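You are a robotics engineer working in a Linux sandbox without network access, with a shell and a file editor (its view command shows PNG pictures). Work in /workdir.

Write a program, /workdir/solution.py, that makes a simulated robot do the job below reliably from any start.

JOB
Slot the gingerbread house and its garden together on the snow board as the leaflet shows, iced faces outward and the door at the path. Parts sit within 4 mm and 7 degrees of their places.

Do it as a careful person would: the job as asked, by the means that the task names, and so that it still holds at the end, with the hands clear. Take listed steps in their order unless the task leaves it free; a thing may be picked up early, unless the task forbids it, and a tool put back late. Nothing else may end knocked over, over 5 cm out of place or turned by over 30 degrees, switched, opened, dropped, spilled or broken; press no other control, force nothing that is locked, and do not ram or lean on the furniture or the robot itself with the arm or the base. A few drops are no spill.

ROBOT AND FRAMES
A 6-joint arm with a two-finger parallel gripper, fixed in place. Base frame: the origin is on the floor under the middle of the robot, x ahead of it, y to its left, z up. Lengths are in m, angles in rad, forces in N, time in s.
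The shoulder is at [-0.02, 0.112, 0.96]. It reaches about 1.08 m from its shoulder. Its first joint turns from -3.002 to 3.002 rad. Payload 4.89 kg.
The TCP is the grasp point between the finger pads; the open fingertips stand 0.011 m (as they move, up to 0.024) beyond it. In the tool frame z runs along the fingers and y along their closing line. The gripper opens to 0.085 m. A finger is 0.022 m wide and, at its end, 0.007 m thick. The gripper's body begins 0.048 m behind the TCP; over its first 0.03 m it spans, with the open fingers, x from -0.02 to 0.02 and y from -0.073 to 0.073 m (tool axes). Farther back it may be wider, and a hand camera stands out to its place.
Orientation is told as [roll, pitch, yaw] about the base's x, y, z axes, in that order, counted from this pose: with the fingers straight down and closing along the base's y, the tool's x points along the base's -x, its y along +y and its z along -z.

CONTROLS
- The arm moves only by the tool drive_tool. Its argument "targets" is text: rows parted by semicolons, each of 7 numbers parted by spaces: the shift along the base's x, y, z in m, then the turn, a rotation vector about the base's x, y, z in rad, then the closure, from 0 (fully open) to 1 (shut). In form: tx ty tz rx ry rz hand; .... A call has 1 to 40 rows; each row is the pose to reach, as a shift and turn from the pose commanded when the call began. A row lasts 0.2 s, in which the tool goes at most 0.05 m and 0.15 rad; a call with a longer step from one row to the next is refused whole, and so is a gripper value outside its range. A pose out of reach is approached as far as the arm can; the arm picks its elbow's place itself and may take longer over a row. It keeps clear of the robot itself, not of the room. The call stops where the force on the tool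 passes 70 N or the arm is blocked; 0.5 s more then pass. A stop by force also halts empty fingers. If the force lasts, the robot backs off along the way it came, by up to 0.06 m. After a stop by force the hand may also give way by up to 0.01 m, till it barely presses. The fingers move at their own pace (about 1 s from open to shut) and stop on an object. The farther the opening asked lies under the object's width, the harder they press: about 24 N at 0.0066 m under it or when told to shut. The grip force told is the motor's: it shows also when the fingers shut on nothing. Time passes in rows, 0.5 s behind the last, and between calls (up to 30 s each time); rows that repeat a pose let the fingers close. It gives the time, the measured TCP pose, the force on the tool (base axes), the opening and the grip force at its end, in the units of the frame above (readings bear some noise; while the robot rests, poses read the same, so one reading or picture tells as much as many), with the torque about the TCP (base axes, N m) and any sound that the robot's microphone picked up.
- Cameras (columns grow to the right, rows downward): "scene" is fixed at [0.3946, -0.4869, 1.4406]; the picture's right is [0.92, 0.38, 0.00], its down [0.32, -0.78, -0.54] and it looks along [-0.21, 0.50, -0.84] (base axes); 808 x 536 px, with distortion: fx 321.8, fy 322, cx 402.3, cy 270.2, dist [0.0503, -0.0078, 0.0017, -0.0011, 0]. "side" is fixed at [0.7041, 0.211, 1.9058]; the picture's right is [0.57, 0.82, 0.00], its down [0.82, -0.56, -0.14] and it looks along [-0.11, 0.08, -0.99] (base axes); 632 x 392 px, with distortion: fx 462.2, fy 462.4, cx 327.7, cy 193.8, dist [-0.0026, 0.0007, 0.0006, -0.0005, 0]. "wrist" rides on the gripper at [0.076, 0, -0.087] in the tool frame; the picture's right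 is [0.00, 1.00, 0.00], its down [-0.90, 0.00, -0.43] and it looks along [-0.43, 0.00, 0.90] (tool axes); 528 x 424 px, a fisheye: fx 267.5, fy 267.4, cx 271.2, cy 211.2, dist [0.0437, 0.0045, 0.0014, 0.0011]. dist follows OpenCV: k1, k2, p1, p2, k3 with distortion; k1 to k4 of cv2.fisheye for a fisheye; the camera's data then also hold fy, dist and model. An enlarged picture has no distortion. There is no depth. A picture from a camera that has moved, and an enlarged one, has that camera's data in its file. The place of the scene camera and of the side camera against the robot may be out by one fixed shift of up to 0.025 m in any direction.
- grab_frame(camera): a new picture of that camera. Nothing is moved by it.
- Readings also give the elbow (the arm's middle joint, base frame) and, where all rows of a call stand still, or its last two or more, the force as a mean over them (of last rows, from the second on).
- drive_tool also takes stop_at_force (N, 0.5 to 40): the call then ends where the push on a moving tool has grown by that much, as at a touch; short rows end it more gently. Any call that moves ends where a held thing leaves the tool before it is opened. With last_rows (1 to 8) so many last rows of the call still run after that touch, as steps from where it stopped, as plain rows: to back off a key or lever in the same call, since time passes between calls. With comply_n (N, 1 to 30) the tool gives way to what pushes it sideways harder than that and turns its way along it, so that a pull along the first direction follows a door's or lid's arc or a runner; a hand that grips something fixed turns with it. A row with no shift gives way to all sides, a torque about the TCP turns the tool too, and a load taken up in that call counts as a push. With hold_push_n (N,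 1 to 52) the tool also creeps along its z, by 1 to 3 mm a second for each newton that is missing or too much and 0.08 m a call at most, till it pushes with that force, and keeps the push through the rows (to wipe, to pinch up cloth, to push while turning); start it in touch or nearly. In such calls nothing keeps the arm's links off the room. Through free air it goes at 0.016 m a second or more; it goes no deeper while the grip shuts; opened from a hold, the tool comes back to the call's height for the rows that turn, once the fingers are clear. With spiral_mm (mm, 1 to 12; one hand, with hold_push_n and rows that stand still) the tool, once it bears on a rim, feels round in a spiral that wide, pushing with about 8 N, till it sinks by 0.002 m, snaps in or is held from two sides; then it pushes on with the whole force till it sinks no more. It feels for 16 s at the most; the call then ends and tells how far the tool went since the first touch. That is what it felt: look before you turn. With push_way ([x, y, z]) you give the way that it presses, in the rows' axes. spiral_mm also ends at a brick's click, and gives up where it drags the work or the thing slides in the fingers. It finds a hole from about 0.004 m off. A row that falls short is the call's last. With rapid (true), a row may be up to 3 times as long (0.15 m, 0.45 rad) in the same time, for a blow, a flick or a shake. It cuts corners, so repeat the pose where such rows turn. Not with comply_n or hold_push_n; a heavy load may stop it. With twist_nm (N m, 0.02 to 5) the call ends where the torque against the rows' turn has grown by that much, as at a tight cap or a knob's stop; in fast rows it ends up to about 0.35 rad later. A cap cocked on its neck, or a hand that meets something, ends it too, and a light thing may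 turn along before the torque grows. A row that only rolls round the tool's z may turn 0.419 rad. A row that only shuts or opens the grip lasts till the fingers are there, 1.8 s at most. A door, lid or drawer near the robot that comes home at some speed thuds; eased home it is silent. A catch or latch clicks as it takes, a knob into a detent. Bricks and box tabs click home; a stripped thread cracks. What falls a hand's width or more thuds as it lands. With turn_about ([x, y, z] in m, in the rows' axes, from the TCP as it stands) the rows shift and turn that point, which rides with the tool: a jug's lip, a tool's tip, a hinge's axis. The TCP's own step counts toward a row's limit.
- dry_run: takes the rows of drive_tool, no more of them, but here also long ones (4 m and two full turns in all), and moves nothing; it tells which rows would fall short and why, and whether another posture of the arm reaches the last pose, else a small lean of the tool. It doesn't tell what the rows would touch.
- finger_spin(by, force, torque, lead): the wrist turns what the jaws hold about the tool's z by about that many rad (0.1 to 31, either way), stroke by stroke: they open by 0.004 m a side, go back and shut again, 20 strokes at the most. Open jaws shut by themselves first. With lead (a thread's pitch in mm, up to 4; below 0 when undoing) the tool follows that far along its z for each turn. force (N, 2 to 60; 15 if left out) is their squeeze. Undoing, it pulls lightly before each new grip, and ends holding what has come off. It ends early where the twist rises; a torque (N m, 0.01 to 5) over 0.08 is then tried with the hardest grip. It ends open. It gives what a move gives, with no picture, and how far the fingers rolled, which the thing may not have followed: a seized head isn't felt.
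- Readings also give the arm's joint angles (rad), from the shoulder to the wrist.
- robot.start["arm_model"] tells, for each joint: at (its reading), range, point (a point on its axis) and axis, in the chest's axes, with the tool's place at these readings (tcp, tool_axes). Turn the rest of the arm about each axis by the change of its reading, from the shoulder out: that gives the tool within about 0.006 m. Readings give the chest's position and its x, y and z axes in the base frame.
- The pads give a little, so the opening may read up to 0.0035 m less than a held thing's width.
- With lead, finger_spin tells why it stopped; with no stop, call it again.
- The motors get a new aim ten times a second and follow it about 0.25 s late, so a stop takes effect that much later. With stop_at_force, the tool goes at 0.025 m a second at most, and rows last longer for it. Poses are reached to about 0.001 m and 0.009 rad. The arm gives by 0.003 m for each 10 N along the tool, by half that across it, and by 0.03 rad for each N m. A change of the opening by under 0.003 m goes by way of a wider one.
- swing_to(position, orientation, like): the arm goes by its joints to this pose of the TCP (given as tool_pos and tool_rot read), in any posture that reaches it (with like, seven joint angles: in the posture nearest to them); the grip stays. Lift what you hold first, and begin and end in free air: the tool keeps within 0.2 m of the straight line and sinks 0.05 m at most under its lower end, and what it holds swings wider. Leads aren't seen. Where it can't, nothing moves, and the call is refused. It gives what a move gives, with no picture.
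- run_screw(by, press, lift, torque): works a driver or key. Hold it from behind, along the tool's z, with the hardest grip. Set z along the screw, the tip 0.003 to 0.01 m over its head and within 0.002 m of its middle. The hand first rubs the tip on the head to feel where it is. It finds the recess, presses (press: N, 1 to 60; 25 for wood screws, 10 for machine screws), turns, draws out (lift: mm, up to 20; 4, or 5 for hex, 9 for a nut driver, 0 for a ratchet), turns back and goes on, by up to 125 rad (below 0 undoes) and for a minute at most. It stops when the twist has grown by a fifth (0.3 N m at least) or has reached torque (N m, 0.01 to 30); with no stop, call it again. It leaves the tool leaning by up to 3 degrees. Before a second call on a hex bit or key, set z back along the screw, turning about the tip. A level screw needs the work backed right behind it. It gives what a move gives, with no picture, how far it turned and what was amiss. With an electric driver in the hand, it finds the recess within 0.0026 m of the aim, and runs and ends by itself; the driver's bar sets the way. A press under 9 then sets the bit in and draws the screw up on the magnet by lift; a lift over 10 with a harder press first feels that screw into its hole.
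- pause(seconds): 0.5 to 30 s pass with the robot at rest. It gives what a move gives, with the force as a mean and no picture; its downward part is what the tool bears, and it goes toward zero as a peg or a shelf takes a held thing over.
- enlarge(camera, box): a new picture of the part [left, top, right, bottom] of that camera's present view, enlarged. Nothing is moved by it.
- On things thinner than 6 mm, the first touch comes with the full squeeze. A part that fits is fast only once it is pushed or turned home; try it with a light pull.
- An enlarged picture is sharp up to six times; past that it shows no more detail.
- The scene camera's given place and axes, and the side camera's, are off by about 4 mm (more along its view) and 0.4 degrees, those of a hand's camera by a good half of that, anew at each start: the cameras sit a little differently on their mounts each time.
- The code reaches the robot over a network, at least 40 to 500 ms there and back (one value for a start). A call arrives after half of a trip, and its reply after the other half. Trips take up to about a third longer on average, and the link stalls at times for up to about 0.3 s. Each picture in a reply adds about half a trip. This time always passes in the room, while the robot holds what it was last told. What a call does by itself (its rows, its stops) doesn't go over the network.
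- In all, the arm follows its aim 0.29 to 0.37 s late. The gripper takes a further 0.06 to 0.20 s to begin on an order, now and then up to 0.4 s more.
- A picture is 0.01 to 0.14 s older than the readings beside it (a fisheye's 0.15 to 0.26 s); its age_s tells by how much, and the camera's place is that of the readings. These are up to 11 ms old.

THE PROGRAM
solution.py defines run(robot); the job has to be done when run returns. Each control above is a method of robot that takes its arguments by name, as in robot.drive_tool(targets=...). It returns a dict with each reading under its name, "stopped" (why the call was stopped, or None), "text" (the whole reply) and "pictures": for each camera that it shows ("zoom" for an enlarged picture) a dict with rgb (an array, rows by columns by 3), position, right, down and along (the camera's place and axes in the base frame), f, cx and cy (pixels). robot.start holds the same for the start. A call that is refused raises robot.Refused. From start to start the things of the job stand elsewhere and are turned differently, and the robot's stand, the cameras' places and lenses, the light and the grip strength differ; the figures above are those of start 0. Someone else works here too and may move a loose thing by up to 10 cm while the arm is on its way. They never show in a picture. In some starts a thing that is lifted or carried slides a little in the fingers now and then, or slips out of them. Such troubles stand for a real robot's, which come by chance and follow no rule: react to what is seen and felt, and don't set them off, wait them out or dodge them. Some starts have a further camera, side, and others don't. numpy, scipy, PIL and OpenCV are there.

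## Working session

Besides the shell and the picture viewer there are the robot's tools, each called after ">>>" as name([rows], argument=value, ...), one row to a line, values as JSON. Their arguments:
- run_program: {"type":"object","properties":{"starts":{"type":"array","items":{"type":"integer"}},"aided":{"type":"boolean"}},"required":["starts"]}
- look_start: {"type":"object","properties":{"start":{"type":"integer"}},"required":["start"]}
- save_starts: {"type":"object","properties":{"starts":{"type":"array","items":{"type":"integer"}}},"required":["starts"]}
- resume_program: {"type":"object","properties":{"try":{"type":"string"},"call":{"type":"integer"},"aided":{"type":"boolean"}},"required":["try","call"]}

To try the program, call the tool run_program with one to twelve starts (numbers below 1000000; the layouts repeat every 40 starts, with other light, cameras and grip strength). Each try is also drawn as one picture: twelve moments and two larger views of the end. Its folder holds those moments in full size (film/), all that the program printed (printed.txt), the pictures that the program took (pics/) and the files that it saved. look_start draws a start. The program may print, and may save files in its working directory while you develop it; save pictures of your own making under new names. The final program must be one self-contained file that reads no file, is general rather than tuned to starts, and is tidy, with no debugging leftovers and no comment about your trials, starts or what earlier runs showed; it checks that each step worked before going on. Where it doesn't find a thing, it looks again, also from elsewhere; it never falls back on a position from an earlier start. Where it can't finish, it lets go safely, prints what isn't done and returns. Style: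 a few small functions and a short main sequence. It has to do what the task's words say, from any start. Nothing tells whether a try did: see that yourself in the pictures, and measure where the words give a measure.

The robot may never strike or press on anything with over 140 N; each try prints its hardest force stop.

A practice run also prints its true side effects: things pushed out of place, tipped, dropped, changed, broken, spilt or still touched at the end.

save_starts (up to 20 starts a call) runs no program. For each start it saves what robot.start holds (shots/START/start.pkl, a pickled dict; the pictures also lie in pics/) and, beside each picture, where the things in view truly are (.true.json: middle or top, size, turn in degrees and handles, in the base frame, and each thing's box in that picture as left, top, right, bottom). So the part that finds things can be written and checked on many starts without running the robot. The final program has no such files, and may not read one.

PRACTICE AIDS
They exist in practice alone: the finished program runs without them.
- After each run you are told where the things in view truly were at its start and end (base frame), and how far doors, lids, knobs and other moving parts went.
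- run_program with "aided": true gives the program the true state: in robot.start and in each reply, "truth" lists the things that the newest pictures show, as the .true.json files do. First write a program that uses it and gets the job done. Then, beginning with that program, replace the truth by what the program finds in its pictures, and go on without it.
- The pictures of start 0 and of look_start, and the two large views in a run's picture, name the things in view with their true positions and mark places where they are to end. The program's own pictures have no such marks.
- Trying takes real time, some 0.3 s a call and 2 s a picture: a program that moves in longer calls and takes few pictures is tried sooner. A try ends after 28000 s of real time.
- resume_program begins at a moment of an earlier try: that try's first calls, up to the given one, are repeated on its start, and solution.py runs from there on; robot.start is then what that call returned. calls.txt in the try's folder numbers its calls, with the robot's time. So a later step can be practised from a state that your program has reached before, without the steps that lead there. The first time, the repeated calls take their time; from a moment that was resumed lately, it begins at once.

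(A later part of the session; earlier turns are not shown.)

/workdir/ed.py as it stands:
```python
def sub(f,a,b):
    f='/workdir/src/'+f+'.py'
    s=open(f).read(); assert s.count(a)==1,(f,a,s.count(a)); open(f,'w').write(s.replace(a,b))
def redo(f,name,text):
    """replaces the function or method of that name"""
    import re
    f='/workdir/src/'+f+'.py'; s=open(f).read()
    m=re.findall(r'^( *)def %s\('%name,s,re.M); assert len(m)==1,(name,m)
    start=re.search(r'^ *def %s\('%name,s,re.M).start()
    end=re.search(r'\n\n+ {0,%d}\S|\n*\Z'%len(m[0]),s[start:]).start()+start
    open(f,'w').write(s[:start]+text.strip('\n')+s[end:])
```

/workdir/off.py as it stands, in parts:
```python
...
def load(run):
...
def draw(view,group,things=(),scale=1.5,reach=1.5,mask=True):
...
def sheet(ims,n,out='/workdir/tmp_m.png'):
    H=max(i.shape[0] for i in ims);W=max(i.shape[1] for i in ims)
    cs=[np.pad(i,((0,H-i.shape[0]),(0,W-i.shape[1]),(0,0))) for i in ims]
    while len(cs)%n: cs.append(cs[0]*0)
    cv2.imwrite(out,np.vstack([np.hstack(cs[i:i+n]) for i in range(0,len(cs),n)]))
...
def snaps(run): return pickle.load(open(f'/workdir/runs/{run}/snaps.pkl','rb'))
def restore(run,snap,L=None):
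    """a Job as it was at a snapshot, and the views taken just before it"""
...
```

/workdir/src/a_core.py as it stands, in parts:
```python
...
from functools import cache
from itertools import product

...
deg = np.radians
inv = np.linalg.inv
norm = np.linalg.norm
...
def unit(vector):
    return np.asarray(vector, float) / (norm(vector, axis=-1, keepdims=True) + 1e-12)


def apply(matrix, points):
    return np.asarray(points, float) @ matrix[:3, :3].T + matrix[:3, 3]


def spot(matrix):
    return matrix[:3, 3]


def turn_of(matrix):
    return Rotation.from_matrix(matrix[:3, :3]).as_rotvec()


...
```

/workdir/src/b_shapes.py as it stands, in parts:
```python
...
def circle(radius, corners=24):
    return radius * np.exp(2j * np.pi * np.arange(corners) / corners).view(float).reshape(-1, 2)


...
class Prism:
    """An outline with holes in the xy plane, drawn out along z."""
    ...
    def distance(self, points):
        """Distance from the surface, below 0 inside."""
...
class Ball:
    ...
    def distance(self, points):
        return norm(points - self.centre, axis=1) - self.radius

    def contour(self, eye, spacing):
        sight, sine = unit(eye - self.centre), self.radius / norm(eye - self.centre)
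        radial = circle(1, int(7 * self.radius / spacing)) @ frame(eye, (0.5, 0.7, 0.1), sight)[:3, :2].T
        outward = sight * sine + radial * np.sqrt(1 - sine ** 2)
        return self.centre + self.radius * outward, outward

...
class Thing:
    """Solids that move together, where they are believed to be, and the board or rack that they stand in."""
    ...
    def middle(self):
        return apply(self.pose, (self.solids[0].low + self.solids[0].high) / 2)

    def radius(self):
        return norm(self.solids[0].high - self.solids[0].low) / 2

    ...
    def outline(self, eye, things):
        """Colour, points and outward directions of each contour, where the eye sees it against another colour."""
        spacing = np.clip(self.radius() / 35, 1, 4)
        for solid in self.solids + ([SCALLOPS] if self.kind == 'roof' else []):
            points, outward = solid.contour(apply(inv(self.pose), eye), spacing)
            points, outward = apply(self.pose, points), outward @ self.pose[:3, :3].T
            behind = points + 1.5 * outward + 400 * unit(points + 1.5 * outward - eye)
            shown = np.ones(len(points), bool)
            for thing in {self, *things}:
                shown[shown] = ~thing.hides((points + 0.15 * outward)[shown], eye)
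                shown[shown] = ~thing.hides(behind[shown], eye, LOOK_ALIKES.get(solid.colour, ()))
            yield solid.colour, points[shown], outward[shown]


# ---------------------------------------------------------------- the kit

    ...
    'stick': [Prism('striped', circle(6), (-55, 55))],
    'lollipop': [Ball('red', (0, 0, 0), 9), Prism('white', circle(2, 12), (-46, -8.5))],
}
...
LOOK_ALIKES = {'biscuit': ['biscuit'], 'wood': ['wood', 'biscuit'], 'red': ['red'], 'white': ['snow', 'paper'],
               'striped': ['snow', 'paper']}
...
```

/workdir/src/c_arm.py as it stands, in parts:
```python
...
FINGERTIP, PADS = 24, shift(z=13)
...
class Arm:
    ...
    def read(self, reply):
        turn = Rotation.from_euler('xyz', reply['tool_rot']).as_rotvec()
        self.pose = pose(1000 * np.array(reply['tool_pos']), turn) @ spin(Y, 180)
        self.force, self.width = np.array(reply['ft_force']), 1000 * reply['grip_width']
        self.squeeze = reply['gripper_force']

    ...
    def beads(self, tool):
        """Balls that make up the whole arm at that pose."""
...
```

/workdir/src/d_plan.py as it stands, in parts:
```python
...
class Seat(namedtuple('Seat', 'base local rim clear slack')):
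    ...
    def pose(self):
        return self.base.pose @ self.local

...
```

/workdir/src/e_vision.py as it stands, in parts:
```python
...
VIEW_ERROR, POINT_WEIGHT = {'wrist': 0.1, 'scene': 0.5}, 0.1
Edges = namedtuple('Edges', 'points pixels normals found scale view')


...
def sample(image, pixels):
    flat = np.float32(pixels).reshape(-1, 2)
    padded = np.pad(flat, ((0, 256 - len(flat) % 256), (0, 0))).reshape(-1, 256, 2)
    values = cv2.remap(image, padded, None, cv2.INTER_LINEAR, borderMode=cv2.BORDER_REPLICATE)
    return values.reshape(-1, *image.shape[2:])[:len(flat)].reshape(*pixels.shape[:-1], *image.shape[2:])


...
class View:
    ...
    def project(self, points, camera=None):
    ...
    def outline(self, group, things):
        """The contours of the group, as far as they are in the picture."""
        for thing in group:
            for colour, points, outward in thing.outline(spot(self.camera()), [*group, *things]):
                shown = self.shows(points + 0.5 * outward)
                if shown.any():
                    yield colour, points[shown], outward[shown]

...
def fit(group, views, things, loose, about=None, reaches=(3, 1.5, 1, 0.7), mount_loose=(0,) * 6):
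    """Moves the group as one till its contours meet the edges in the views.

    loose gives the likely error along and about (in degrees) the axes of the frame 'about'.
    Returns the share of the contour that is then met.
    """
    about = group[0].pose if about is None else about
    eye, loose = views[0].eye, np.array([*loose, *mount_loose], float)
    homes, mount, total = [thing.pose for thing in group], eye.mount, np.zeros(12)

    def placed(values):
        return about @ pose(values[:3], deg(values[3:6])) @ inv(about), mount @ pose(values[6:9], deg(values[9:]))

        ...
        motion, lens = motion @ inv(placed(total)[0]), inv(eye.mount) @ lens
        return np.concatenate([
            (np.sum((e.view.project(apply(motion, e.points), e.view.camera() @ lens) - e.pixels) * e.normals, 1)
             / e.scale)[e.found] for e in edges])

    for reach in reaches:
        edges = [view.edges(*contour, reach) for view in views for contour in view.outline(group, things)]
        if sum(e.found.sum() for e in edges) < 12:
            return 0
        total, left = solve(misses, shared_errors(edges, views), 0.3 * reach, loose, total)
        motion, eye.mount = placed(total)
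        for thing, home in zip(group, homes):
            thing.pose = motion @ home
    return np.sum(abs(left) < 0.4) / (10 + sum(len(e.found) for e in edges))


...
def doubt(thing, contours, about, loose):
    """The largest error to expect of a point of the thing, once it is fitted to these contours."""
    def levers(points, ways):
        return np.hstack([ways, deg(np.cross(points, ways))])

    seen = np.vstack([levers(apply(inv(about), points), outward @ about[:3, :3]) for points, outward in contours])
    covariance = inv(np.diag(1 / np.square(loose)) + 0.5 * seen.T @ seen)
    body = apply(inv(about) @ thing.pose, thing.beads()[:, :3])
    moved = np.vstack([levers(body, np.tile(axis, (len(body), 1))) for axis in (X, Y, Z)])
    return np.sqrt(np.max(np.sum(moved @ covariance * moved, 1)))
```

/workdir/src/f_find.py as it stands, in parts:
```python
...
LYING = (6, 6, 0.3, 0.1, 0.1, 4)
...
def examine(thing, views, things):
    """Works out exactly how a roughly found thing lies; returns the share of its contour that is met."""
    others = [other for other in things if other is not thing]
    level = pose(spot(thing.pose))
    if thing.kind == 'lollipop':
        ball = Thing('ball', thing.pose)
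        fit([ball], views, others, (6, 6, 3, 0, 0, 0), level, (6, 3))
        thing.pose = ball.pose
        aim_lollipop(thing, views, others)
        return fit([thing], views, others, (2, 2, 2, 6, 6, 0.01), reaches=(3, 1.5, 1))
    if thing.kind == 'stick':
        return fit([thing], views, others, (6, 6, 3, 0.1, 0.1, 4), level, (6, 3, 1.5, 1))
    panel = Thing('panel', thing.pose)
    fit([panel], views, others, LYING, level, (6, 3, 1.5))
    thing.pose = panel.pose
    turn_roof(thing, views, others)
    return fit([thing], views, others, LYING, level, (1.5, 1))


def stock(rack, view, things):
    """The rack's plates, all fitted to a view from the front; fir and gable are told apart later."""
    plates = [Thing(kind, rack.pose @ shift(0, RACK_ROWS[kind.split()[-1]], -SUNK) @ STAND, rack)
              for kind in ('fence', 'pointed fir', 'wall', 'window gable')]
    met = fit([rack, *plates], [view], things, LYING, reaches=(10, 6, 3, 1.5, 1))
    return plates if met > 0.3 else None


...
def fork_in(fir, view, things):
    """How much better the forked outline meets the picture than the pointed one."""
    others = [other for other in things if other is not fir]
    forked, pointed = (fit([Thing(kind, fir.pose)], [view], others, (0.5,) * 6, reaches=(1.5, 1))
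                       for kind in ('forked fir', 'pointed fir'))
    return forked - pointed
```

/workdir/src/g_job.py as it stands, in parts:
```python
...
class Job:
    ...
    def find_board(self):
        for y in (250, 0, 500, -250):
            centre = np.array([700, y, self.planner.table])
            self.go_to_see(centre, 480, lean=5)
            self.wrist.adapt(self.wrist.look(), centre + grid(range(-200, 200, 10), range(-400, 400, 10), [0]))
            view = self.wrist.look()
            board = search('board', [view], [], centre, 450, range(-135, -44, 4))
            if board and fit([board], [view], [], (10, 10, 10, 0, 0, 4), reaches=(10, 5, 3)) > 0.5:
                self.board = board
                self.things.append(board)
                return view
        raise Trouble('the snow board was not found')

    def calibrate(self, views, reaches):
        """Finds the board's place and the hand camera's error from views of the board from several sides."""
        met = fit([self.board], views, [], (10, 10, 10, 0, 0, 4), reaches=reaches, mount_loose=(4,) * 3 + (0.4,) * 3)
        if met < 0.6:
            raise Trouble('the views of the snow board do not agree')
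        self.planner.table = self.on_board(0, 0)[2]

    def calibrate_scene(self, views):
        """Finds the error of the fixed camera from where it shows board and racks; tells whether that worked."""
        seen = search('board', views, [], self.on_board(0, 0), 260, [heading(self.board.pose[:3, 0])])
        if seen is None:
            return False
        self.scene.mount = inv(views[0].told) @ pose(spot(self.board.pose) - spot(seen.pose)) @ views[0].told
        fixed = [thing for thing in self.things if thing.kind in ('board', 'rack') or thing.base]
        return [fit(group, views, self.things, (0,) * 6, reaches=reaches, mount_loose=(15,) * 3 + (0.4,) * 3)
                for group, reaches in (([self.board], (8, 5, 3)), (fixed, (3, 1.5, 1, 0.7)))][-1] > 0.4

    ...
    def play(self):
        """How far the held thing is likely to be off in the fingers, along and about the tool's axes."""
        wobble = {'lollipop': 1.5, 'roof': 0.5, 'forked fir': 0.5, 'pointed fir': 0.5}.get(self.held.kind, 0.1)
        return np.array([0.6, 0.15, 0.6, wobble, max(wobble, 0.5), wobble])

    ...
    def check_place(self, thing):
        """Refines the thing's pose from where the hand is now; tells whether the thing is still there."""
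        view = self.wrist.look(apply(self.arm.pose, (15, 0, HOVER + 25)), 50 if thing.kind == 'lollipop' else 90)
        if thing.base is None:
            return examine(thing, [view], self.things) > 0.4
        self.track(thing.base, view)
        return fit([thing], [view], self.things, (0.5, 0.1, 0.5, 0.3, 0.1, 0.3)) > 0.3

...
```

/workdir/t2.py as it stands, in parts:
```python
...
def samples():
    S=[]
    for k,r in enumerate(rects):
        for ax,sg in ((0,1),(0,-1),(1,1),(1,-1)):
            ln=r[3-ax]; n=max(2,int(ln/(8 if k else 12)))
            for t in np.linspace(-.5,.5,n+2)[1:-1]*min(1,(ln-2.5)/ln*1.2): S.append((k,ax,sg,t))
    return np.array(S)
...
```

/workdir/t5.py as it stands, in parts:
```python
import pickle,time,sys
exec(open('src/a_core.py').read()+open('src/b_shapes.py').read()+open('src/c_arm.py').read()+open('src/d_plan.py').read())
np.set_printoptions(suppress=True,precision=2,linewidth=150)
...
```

View /workdir/tmp_m.png

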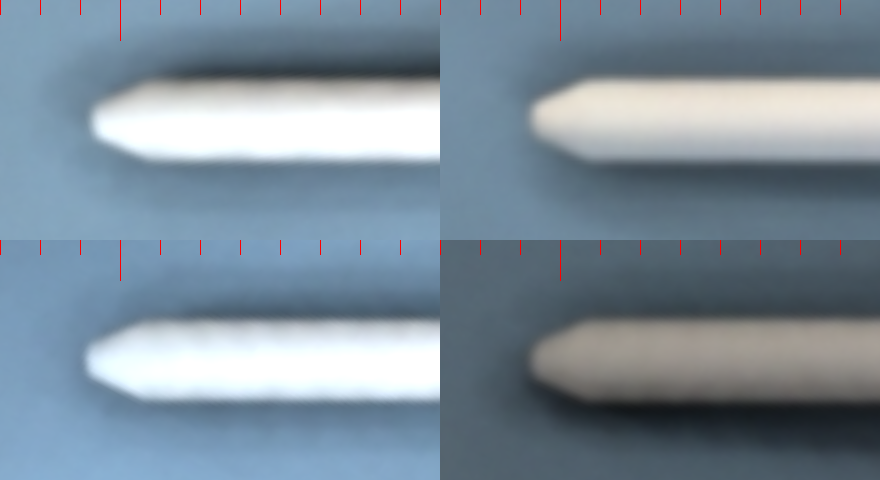

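```bash
cd /workdir && cp -r src src_018 && python - <<'E'
from ed import *
redo('b_shapes','hides','''
    def crossings(self, starts, ends):
        """Each solid's colour, and the share of the way from the starts to the ends at which it is met, or inf."""
        starts, ends = np.broadcast_arrays(apply(inv(self.pose), starts), apply(inv(self.pose), ends))
        ray = ends - starts + 1e-9
        for solid in self.solids:
            limits = np.stack([(solid.low - starts) / ray, (solid.high - starts) / ray])
            enter, leave = np.maximum(limits.min(0).max(1), 0), np.minimum(limits.max(0).min(1), 1)
            near, met = leave > enter, np.full(len(ray), np.inf)
            if near.any():
                steps = enter[near, None] + (leave - enter)[near, None] * np.linspace(0.03, 0.97, 16)
                probes = starts[near, None] + steps[..., None] * ray[near, None]
                met[near] = np.where(solid.distance(probes.reshape(-1, 3)).reshape(-1, 16) < -0.02, steps, np.inf).min(1)
            yield solid.colour, met

    def hides(self, points, eye):
        return np.isfinite([met for _, met in self.crossings(points, eye)]).any(0)
''')
sub('b_shapes','''        spacing = np.clip(self.radius() / 35, 1, 4)
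''','''        spacing, things = np.clip(self.radius() / 35, 1, 4), {self, *things}
''')
sub('b_shapes','''            behind = points + 1.5 * outward + 400 * unit(points + 1.5 * outward - eye)
            shown = np.ones(len(points), bool)
            for thing in {self, *things}:
                shown[shown] = ~thing.hides((points + 0.15 * outward)[shown], eye)
                shown[shown] = ~thing.hides(behind[shown], eye, LOOK_ALIKES.get(solid.colour, ()))
''','''            shown = np.ones(len(points), bool)
            for thing in things:
                shown[shown] = ~thing.hides((points + 0.15 * outward)[shown], eye)
            if solid.colour in LOOK_ALIKES:
                beside = eye + 2000 * unit((points + 1.5 * outward)[shown] - eye)
                colours, met = zip((None, np.ones(len(beside))), *chain(*[t.crossings(eye, beside) for t in things]))
                shown[shown] = ~np.isin(colours, LOOK_ALIKES[solid.colour])[np.argmin(met, 0)]
''')
sub('a_core','import product','import chain, product')
sub('b_shapes',"Prism('white', circle(2, 12), (-46, -8.5))]","Prism('white', circle(2, 12), (-44.3, -8.5)),\n                 Ball('white', (0, 0, -45.3), 1.2)]")
sub('b_shapes',"radial = circle(1, int(7 * self.radius / spacing))","radial = circle(1, int(7 * self.radius / spacing) + 1)")

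sub('e_vision',"Edges = namedtuple('Edges', 'points pixels normals found scale view')","Edges = namedtuple('Edges', 'points pixels normals found scale view')\nMatch = namedtuple('Match', 'share hits')")
sub('e_vision',"    Returns the share of the contour that is then met.","    Tells what share of the contour, and how many of its points, are then met.")
sub('e_vision',"            return 0\n","            return Match(0, 0)\n")
sub('e_vision',"    return np.sum(abs(left) < 0.4) / (10 + sum(len(e.found) for e in edges))","    hits = np.sum(abs(left) < 0.4)\n    return Match(hits / (10 + sum(len(e.found) for e in edges)), hits)")
redo('e_vision','realign','''
def best_changes(score, ranges, rounds, count):
    """Poses within the ranges (shifts, and turns in degrees), the best first, from ever narrower random samples."""
    kept, chance = np.zeros((1, 6)), np.random.default_rng(0)
    for width in 0.5 ** np.arange(rounds):
        changes = np.vstack([kept, np.resize(kept, (count, 6)) + width * chance.uniform(-1, 1, (count, 6)) * ranges])
        poses = np.tile(np.eye(4), (len(changes), 1, 1))
        poses[:, :3, :3], poses[:, :3, 3] = Rotation.from_rotvec(deg(changes[:, 3:])).as_matrix(), changes[:, :3]
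        order = np.argsort(-np.concatenate([score(part) for part in np.array_split(poses, count // 500)]), kind='stable')
        kept = changes[order[:count // 100]]
    return poses[order[:count // 100]]


def moved(poses, points):
    """The points as each of the poses has them."""
    return points @ poses[:, :3, :3].transpose(0, 2, 1) + poses[:, None, :3, 3]


def realign(group, views, things, about, ranges, blur):
    """Moves the group, within the ranges along and about the axes of 'about', to where its contours stand out best."""
    contours = []
    for view in views:
        for colour, points, outward in view.outline(group, things):
            points, outward = points[::2], outward[::2]
            scale = np.median(norm(view.project(points + outward) - view.project(points), axis=1))
            contours.append((view, cv2.GaussianBlur(view.tone(colour), (0, 0), blur * scale),
                             np.vstack([points - 0.9 * blur * outward, points + 1.8 * blur * outward])))

    def contrast(changes):
        scores = np.zeros(len(changes))
        for view, tone, sides in contours:
            pixels = view.project(moved(about @ changes @ inv(about), sides)).reshape(len(changes), 2, -1, 2)
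            scores -= np.sum(np.diff(sample(tone, pixels), axis=1)[:, 0] * sample(view.free, pixels).min(1), 1)
        return scores

    best = best_changes(contrast, ranges, 3, 1500)[0]
    for thing in group:
        thing.pose = about @ best @ inv(about) @ thing.pose
''')
redo('e_vision','follow','''
def follow(group, views, things, about, loose, ranges, blur=1.2):
    """Fits the group where it is believed to be, or where a search within the ranges meets clearly more of it.

    Returns the share of the contour that is met.
    """
    rivals = [Thing(thing.kind, thing.pose) for thing in group]
    others = [thing for thing in things if thing not in group]
    match = fit(group, views, others, loose, about)
    realign(rivals, views, others, about, ranges, blur)
    rival = fit(rivals, views, others, np.maximum(loose, np.divide(ranges, 5)), about, (2.5 * blur, 3, 1.5, 1, 0.7))
    if rival.hits < 1.03 * match.hits + 5 or rival.share < match.share + 0.02:
        return match.share
    for thing, better in zip(group, rivals):
        thing.pose = better.pose
    return rival.share
''')
sub('e_vision','''    seen = np.vstack([levers(apply(inv(about), points), outward @ about[:3, :3]) for points, outward in contours])
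    covariance = inv(np.diag(1 / np.square(loose)) + 0.5 * seen.T @ seen)
    body = apply(inv(about) @ thing.pose, thing.beads()[:, :3])
    moved = np.vstack([levers(body, np.tile(axis, (len(body), 1))) for axis in (X, Y, Z)])
    return np.sqrt(np.max(np.sum(moved @ covariance * moved, 1)))''','''    slopes = np.vstack([levers(apply(inv(about), points), outward @ about[:3, :3]) for points, outward in contours])
    offsets = block_diag(*[2 * error * outward for (_, outward), error in zip(contours, VIEW_ERROR.values())])
    slopes = np.hstack([slopes * loose, offsets])
    covariance = inv(np.eye(slopes.shape[1]) + 0.5 * slopes.T @ slopes)[:6, :6]
    body = apply(inv(about) @ thing.pose, thing.beads()[:, :3])
    errors = np.vstack([levers(body, np.tile(axis, (len(body), 1))) for axis in (X, Y, Z)]) * loose
    return np.sqrt(np.max(np.sum(errors @ covariance * errors, 1)))''')
sub('e_vision','once it is fitted to these contours."""','once fitted to what hand and fixed camera see."""')
sub('f_find',"reaches=(3, 1.5, 1))\n","reaches=(3, 1.5, 1)).share\n")
sub('f_find',"level, (6, 3, 1.5, 1))\n","level, (6, 3, 1.5, 1)).share\n")
sub('f_find',"level, (1.5, 1))\n","level, (1.5, 1)).share\n")
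sub('f_find',"    met = fit([rack, *plates], [view], things, LYING, reaches=(10, 6, 3, 1.5, 1))\n    return plates if met > 0.3 else None","    return plates if fit([rack, *plates], [view], things, LYING, reaches=(10, 6, 3, 1.5, 1)).share > 0.3 else None")
sub('f_find',"reaches=(1.5, 1))\n                       for","reaches=(1.5, 1)).share\n                       for")
sub('g_job',"reaches=(10, 5, 3)) > 0.5","reaches=(10, 5, 3)).share > 0.5")
sub('g_job',"        met = fit([self.board], views","        match = fit([self.board], views")
sub('g_job',"        if met < 0.6:","        if match.share < 0.6:")
sub('g_job',"1, 0.7)))][-1] > 0.4","1, 0.7)))][-1].share > 0.4")
sub('g_job',"0.3, 0.1, 0.3)) > 0.3","0.3, 0.1, 0.3)).share > 0.3")
E
cat > t25.py <<'E'
# replays the check_hold / inspect fits of runs with the present code
exec(open('off.py').read())
from collections import defaultdict
kind=sys.argv[1]
for run in sys.argv[2:]:
    L=load(run); S=snaps(run); out=[]; prev=None
    for s in S:
        if s['label']=='check_hold' and s['things'][s['held']][0]==kind:
            job,V=restore(run,s,L); t=job.held; tool=V[0].tool
            if prev is None or prev[0]!=s['held']: prev=(s['held'],s['hold'])
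            t.pose=tool@prev[1]; t0=time.time()
            m=follow([t],V,job.things,tool@PADS,job.play(),(4,0,12,20,25,20) if kind=='lollipop' else (6,0,14,0,20,0))
            d=inv(prev[1])@inv(tool)@t.pose
            T=L[s['call']][2]['truth']; T=T['things'] if isinstance(T,dict) else T
            c=t.middle() if kind!='lollipop' else apply(t.pose,(0,0,-18.5))
            x=min([x for x in T if kind.split()[-1] in x['name']],key=lambda x:norm(1000*np.array(x['centre'])-c))
            print(run[4:],s['call'],'met %.2f'%m,spot(d).round(1),np.degrees(turn_of(d)).round(1),'err',(c-1000*np.array(x['centre'])).round(1),'tilt %.1f'%np.degrees(np.arccos(t.pose[2,2])),x['tilt'],'%.1fs'%(time.time()-t0))
            prev=(s['held'],inv(tool)@t.pose)
E
python t25.py stick 018_start11 018_start12 & python t25.py lollipop 018_start13 018_start10 018_start11 > o1.txt; wait; cat o1.txt
```

```text
start11 206 met 0.81 [ 0.   0.3 -0.1] [0.1 0.  0. ] err [0.1 0.2 0.8] tilt 90.3 90 0.6s
start11 209 met 0.74 [ 0.   0.1 -0.1] [-0.1  0.  -0. ] err [ 0.4 -0.3  0.9] tilt 90.2 90 0.6s
start11 217 met 0.81 [-0.   0.1 -0. ] [-0.  0. -0.] err [-0.4 -0.4  0.4] tilt 80.6 80 0.7s
start12 226 met 0.86 [-0.1 -0.   0. ] [ 0. -0. -0.] err [-0.5  0.6 -0. ] tilt 90.1 90 0.5s
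start12 229 met 0.76 [-0. -0. -0.] [ 0. -0. -0.] err [0.3 0.7 0.3] tilt 90.1 90 0.6s
start12 237 met 0.74 [-0.  -0.  -0.1] [ 0.1 -0.  -0. ] err [ 0.7 -0.2  0.4] tilt 90.3 90 0.7s
start13 288 met 0.83 [-0.4  0.1 -0. ] [0.6 0.3 0.5] err [ 0.2 -0.3  1. ] tilt 1.9 2 0.7s
start13 291 met 0.69 [ 8.8 -0.4 -0.6] [ -0.5 -12.8  -3.3] err [ -1.4 -13.5   0.6] tilt 12.6 1 0.6s
start10 300 met 0.48 [0. 0. 0.] [-0.1 -0.1 -0. ] err [4.9 3.8 1. ] tilt 16.0 2 0.7s
start10 303 met 0.70 [-0.1 -0.2  0.1] [ -5.6  16.5 -17.2] err [-0.   0.6  0.5] tilt 17.2 18 0.6s
start10 313 met 0.88 [ 0.1  0.  -0.1] [-0.3  0.4  0.1] err [0.2 0.  0.7] tilt 17.7 18 0.7s
start10 316 met 0.84 [ 0.2 -0.  -0.2] [0.2 0.3 0.2] err [0.1 0.5 0.6] tilt 0.6 1 0.7s
start10 325 met 0.85 [0.2 0.1 0. ] [ 0.5 -0.   0.1] err [-0.   0.6  0.2] tilt 2.7 3 0.6s
start10 329 met 0.67 [-0.2  0.   0. ] [-0.7  0.3  0.1] err [0.6 0.  1.1] tilt 0.7 0 0.7s
start10 332 met 0.83 [ 0.1 -0.1 -0.1] [ 0.8 -0.  -0.1] err [-0.3  0.7  0.2] tilt 1.2 1 0.7s
start10 341 met 0.81 [ 0.1 -0.1 -0.1] [-0.3  0.   0. ] err [-0.6  0.8  1.3] tilt 2.0 1 0.6s
start10 362 met 0.54 [-0.4  0.   0. ] [-0.3  0.5  0. ] err [ 0.  -0.2  0.2] tilt 1.7 2 0.6s
start10 365 met 0.78 [-0.1 -0.  -0.2] [ 0.1  0.1 -0. ] err [-0.2  0.   0.3] tilt 0.7 1 0.6s
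start10 374 met 0.81 [-0.1 -0.   0.3] [ 0.1 -0.2 -0. ] err [0.8 0.4 1.2] tilt 2.2 5 0.5s
start11 288 met 0.77 [-0.  0.  0.] [-0.1 -0.7  0.1] err [-0.1 -0.1  0.1] tilt 2.4 2 0.6s
start11 291 met 0.57 [ 0.1 -0.  -0.1] [-0.   0.1 -0.1] err [-0.6 -0.4 -0. ] tilt 0.5 1 0.6s
start11 300 met 0.53 [-0.1  0.  -0. ] [ 0.5 -0.   0.3] err [ 0.2 -0.3  0.5] tilt 2.8 3 0.6s
start11 322 met 0.75 [0. 0. 0.] [0.  0.  0.1] err [ 2.  -1.7  0.7] tilt 9.6 1 0.6s
start11 325 met 0.69 [0. 0. 1.] [ 0.1 -0.5  0. ] err [ 3.6 -1.6  0.1] tilt 0.5 6 0.6s
start11 335 met 0.84 [-1.3 -0.1  0.4] [ 0.1  5.5 -1.1] err [0.4 0.1 0.8] tilt 22.5 22 0.7s
start11 338 met 0.78 [-0.2  0.  -0. ] [-0.2 -0.   0.2] err [ 0.4 -0.7 -0.1] tilt 4.0 4 0.6s
start11 348 met 0.73 [-0.1 -0.   0.1] [ 0.2 -0.   0. ] err [0.2 0.1 0.8] tilt 3.7 3 0.8s
start11 351 met 0.75 [-0.1  0.  -0.1] [-0.1 -0.   0.1] err [-0.3 -0.7  0.4] tilt 3.5 3 0.8s
start11 361 met 0.70 [-0.  -0.   0.1] [-0.2  0.2 -0.1] err [0.7 0.2 0.6] tilt 3.1 2 0.7s
start11 364 met 0.79 [-0.   0.  -0.1] [-0.1  0.   0.1] err [-0.1 -0.5  0.3] tilt 2.5 2 0.7s
start11 373 met 0.82 [-0.   0.   0.2] [-0.  -0.1  0. ] err [ 0.9 -1.7  0.9] tilt 1.0 6 0.7s
```

```bash
cd /workdir && cat > v2.py <<'E'
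# the held thing as it was believed before a check_hold: v2.py run:call ...
exec(open('off.py').read())
ims=[]
for a in sys.argv[1:]:
    run,c=a.split(':'); L=load(run); S=snaps(run); i=[k for k,s in enumerate(S) if s['call']==int(c)][-1]
    job,V=restore(run,S[i],L); t=job.held
    if S[i-1]['label']=='check_hold': t.pose=V[0].tool@S[i-1]['hold']
    for v in V: ims.append(draw(v,[t],job.things,scale=520/v.rgb.shape[1]))
sheet(ims,2 if len(ims)<5 else 4 if len(ims)>6 else 3)
E
python v2.py 018_start13:291 018_start10:300 018_start11:322 018_start11:373
```

```text
(no output)
```

View /workdir/tmp_m.png

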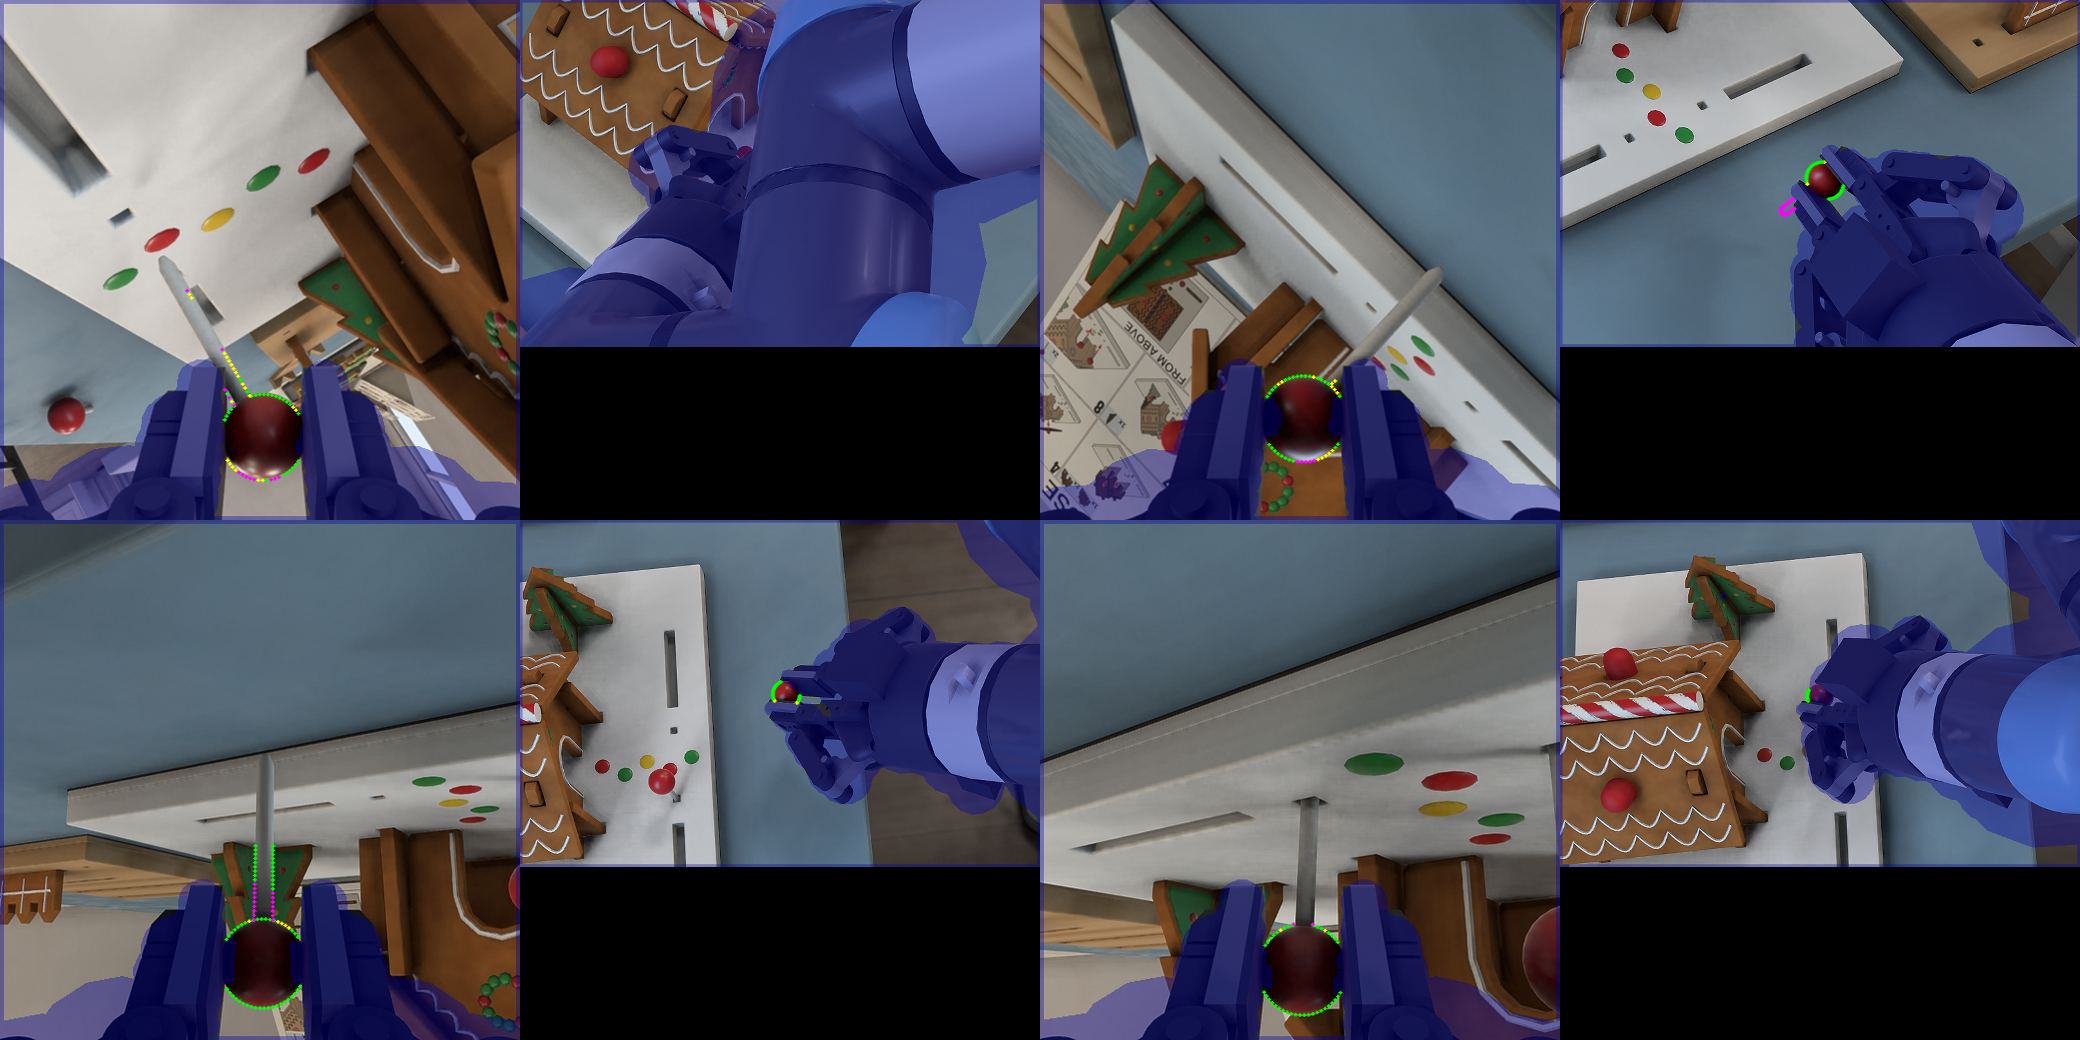

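```bash
cd /workdir && cat > t26.py <<'E'
exec(open('off.py').read())
ims=[]
for run in ('018_start5','018_start13'):
    L=load(run); job,V=restore(run,snaps(run)[0],L); print(job.arm.shoulder)
    v=job.scene.whole; g=np.arange(-500,700,2.)
    for z in (797,):
        P=np.dstack(np.meshgrid(g,g[::-1],[z])).reshape(len(g),len(g),3)
        im=np.clip(sample(v.rgb,v.project(P))*1.6,0,255).astype(np.uint8)[:,:,::-1].copy()
        for k in range(-500,700,100):
            cv2.line(im,((k+500)//2,0),((k+500)//2,600),(0,255,0) if k==0 else (90,90,90)); cv2.line(im,(0,(698-k)//2),(600,(698-k)//2),(0,255,0) if k==0 else (90,90,90))
        ims.append(im)
sheet(ims,2)
E
python t26.py
```

```text
[ 60.1   0.  960.1]
[ 60.    0.  959.9]
```

View /workdir/tmp_m.png

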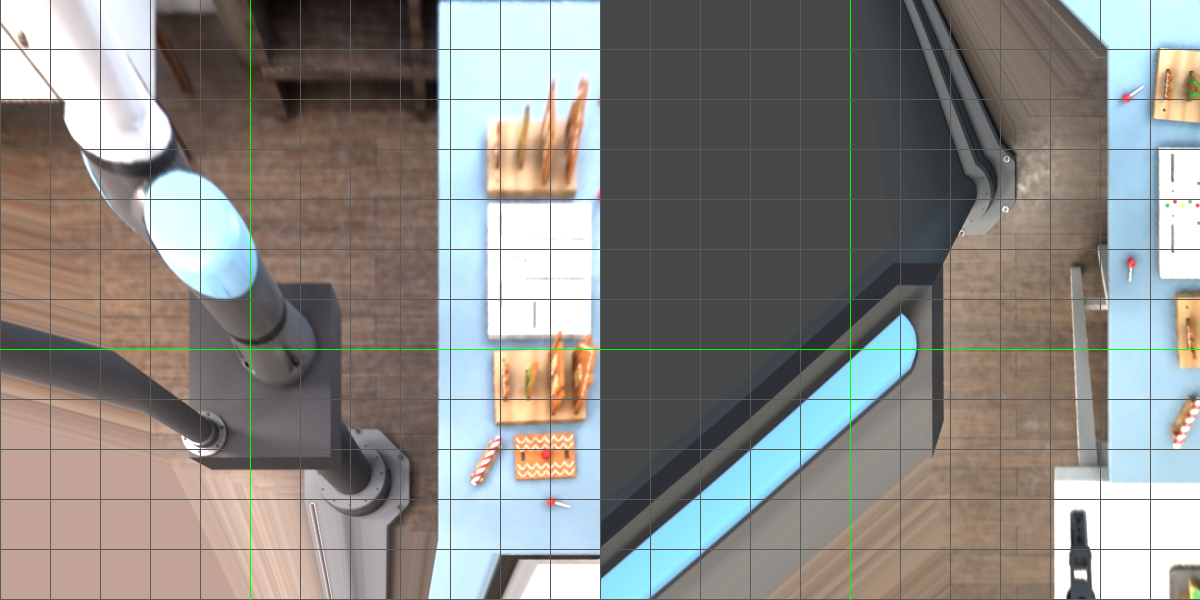

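```bash
cd /workdir && grep -l "true.json\|shots" t*.py; cat t17.py | head -60; ls shots | wc -l
```

```text
t1.py
t17.py
t3.py
t5.py
t6.py
t9.py
tab.py
exec(open('off.py').read())
run='014_start1'; L=load(run)
T=json.load(open(sorted(glob.glob('shots/1/*/*.true.json')+glob.glob('shots/1/*.true.json'))[0]))
T=T['things'] if isinstance(T,dict) else T
for t in T: print(t['name'],t.get('size'))
sn=[s for s in snaps(run) if s['call']==210][-1]; job,V=restore(run,sn,L)
fir=[t for t in job.things if t.kind=='forked fir'][0]; fir.pose=job.board.pose@STEPS[7][1]
print(fit([fir],V,job.things,(1,.1,.1,3,1,.5)), spot(inv(job.board.pose@STEPS[7][1])@fir.pose),np.degrees(turn_of(inv(job.board.pose@STEPS[7][1])@fir.pose)))
v=V[0]
ims=[]
for z in (3.5,-3.5):
    pts=np.dstack(np.meshgrid(np.arange(-36,36,.125),np.arange(84,0,-.125),[z]))
    im=sample(np.float32(v.picture['rgb']),v.project(apply(fir.pose,pts)))[:,:,::-1].astype(np.uint8).copy()
    cv2.polylines(im,[np.int32((fir.solids[0].start*(1,-1)+(36,84))*8)],True,(0,255,255),1)
    ims.append(im)
print(apply(inv(fir.pose),spot(v.camera())))
sheet(ims,2)
40
```

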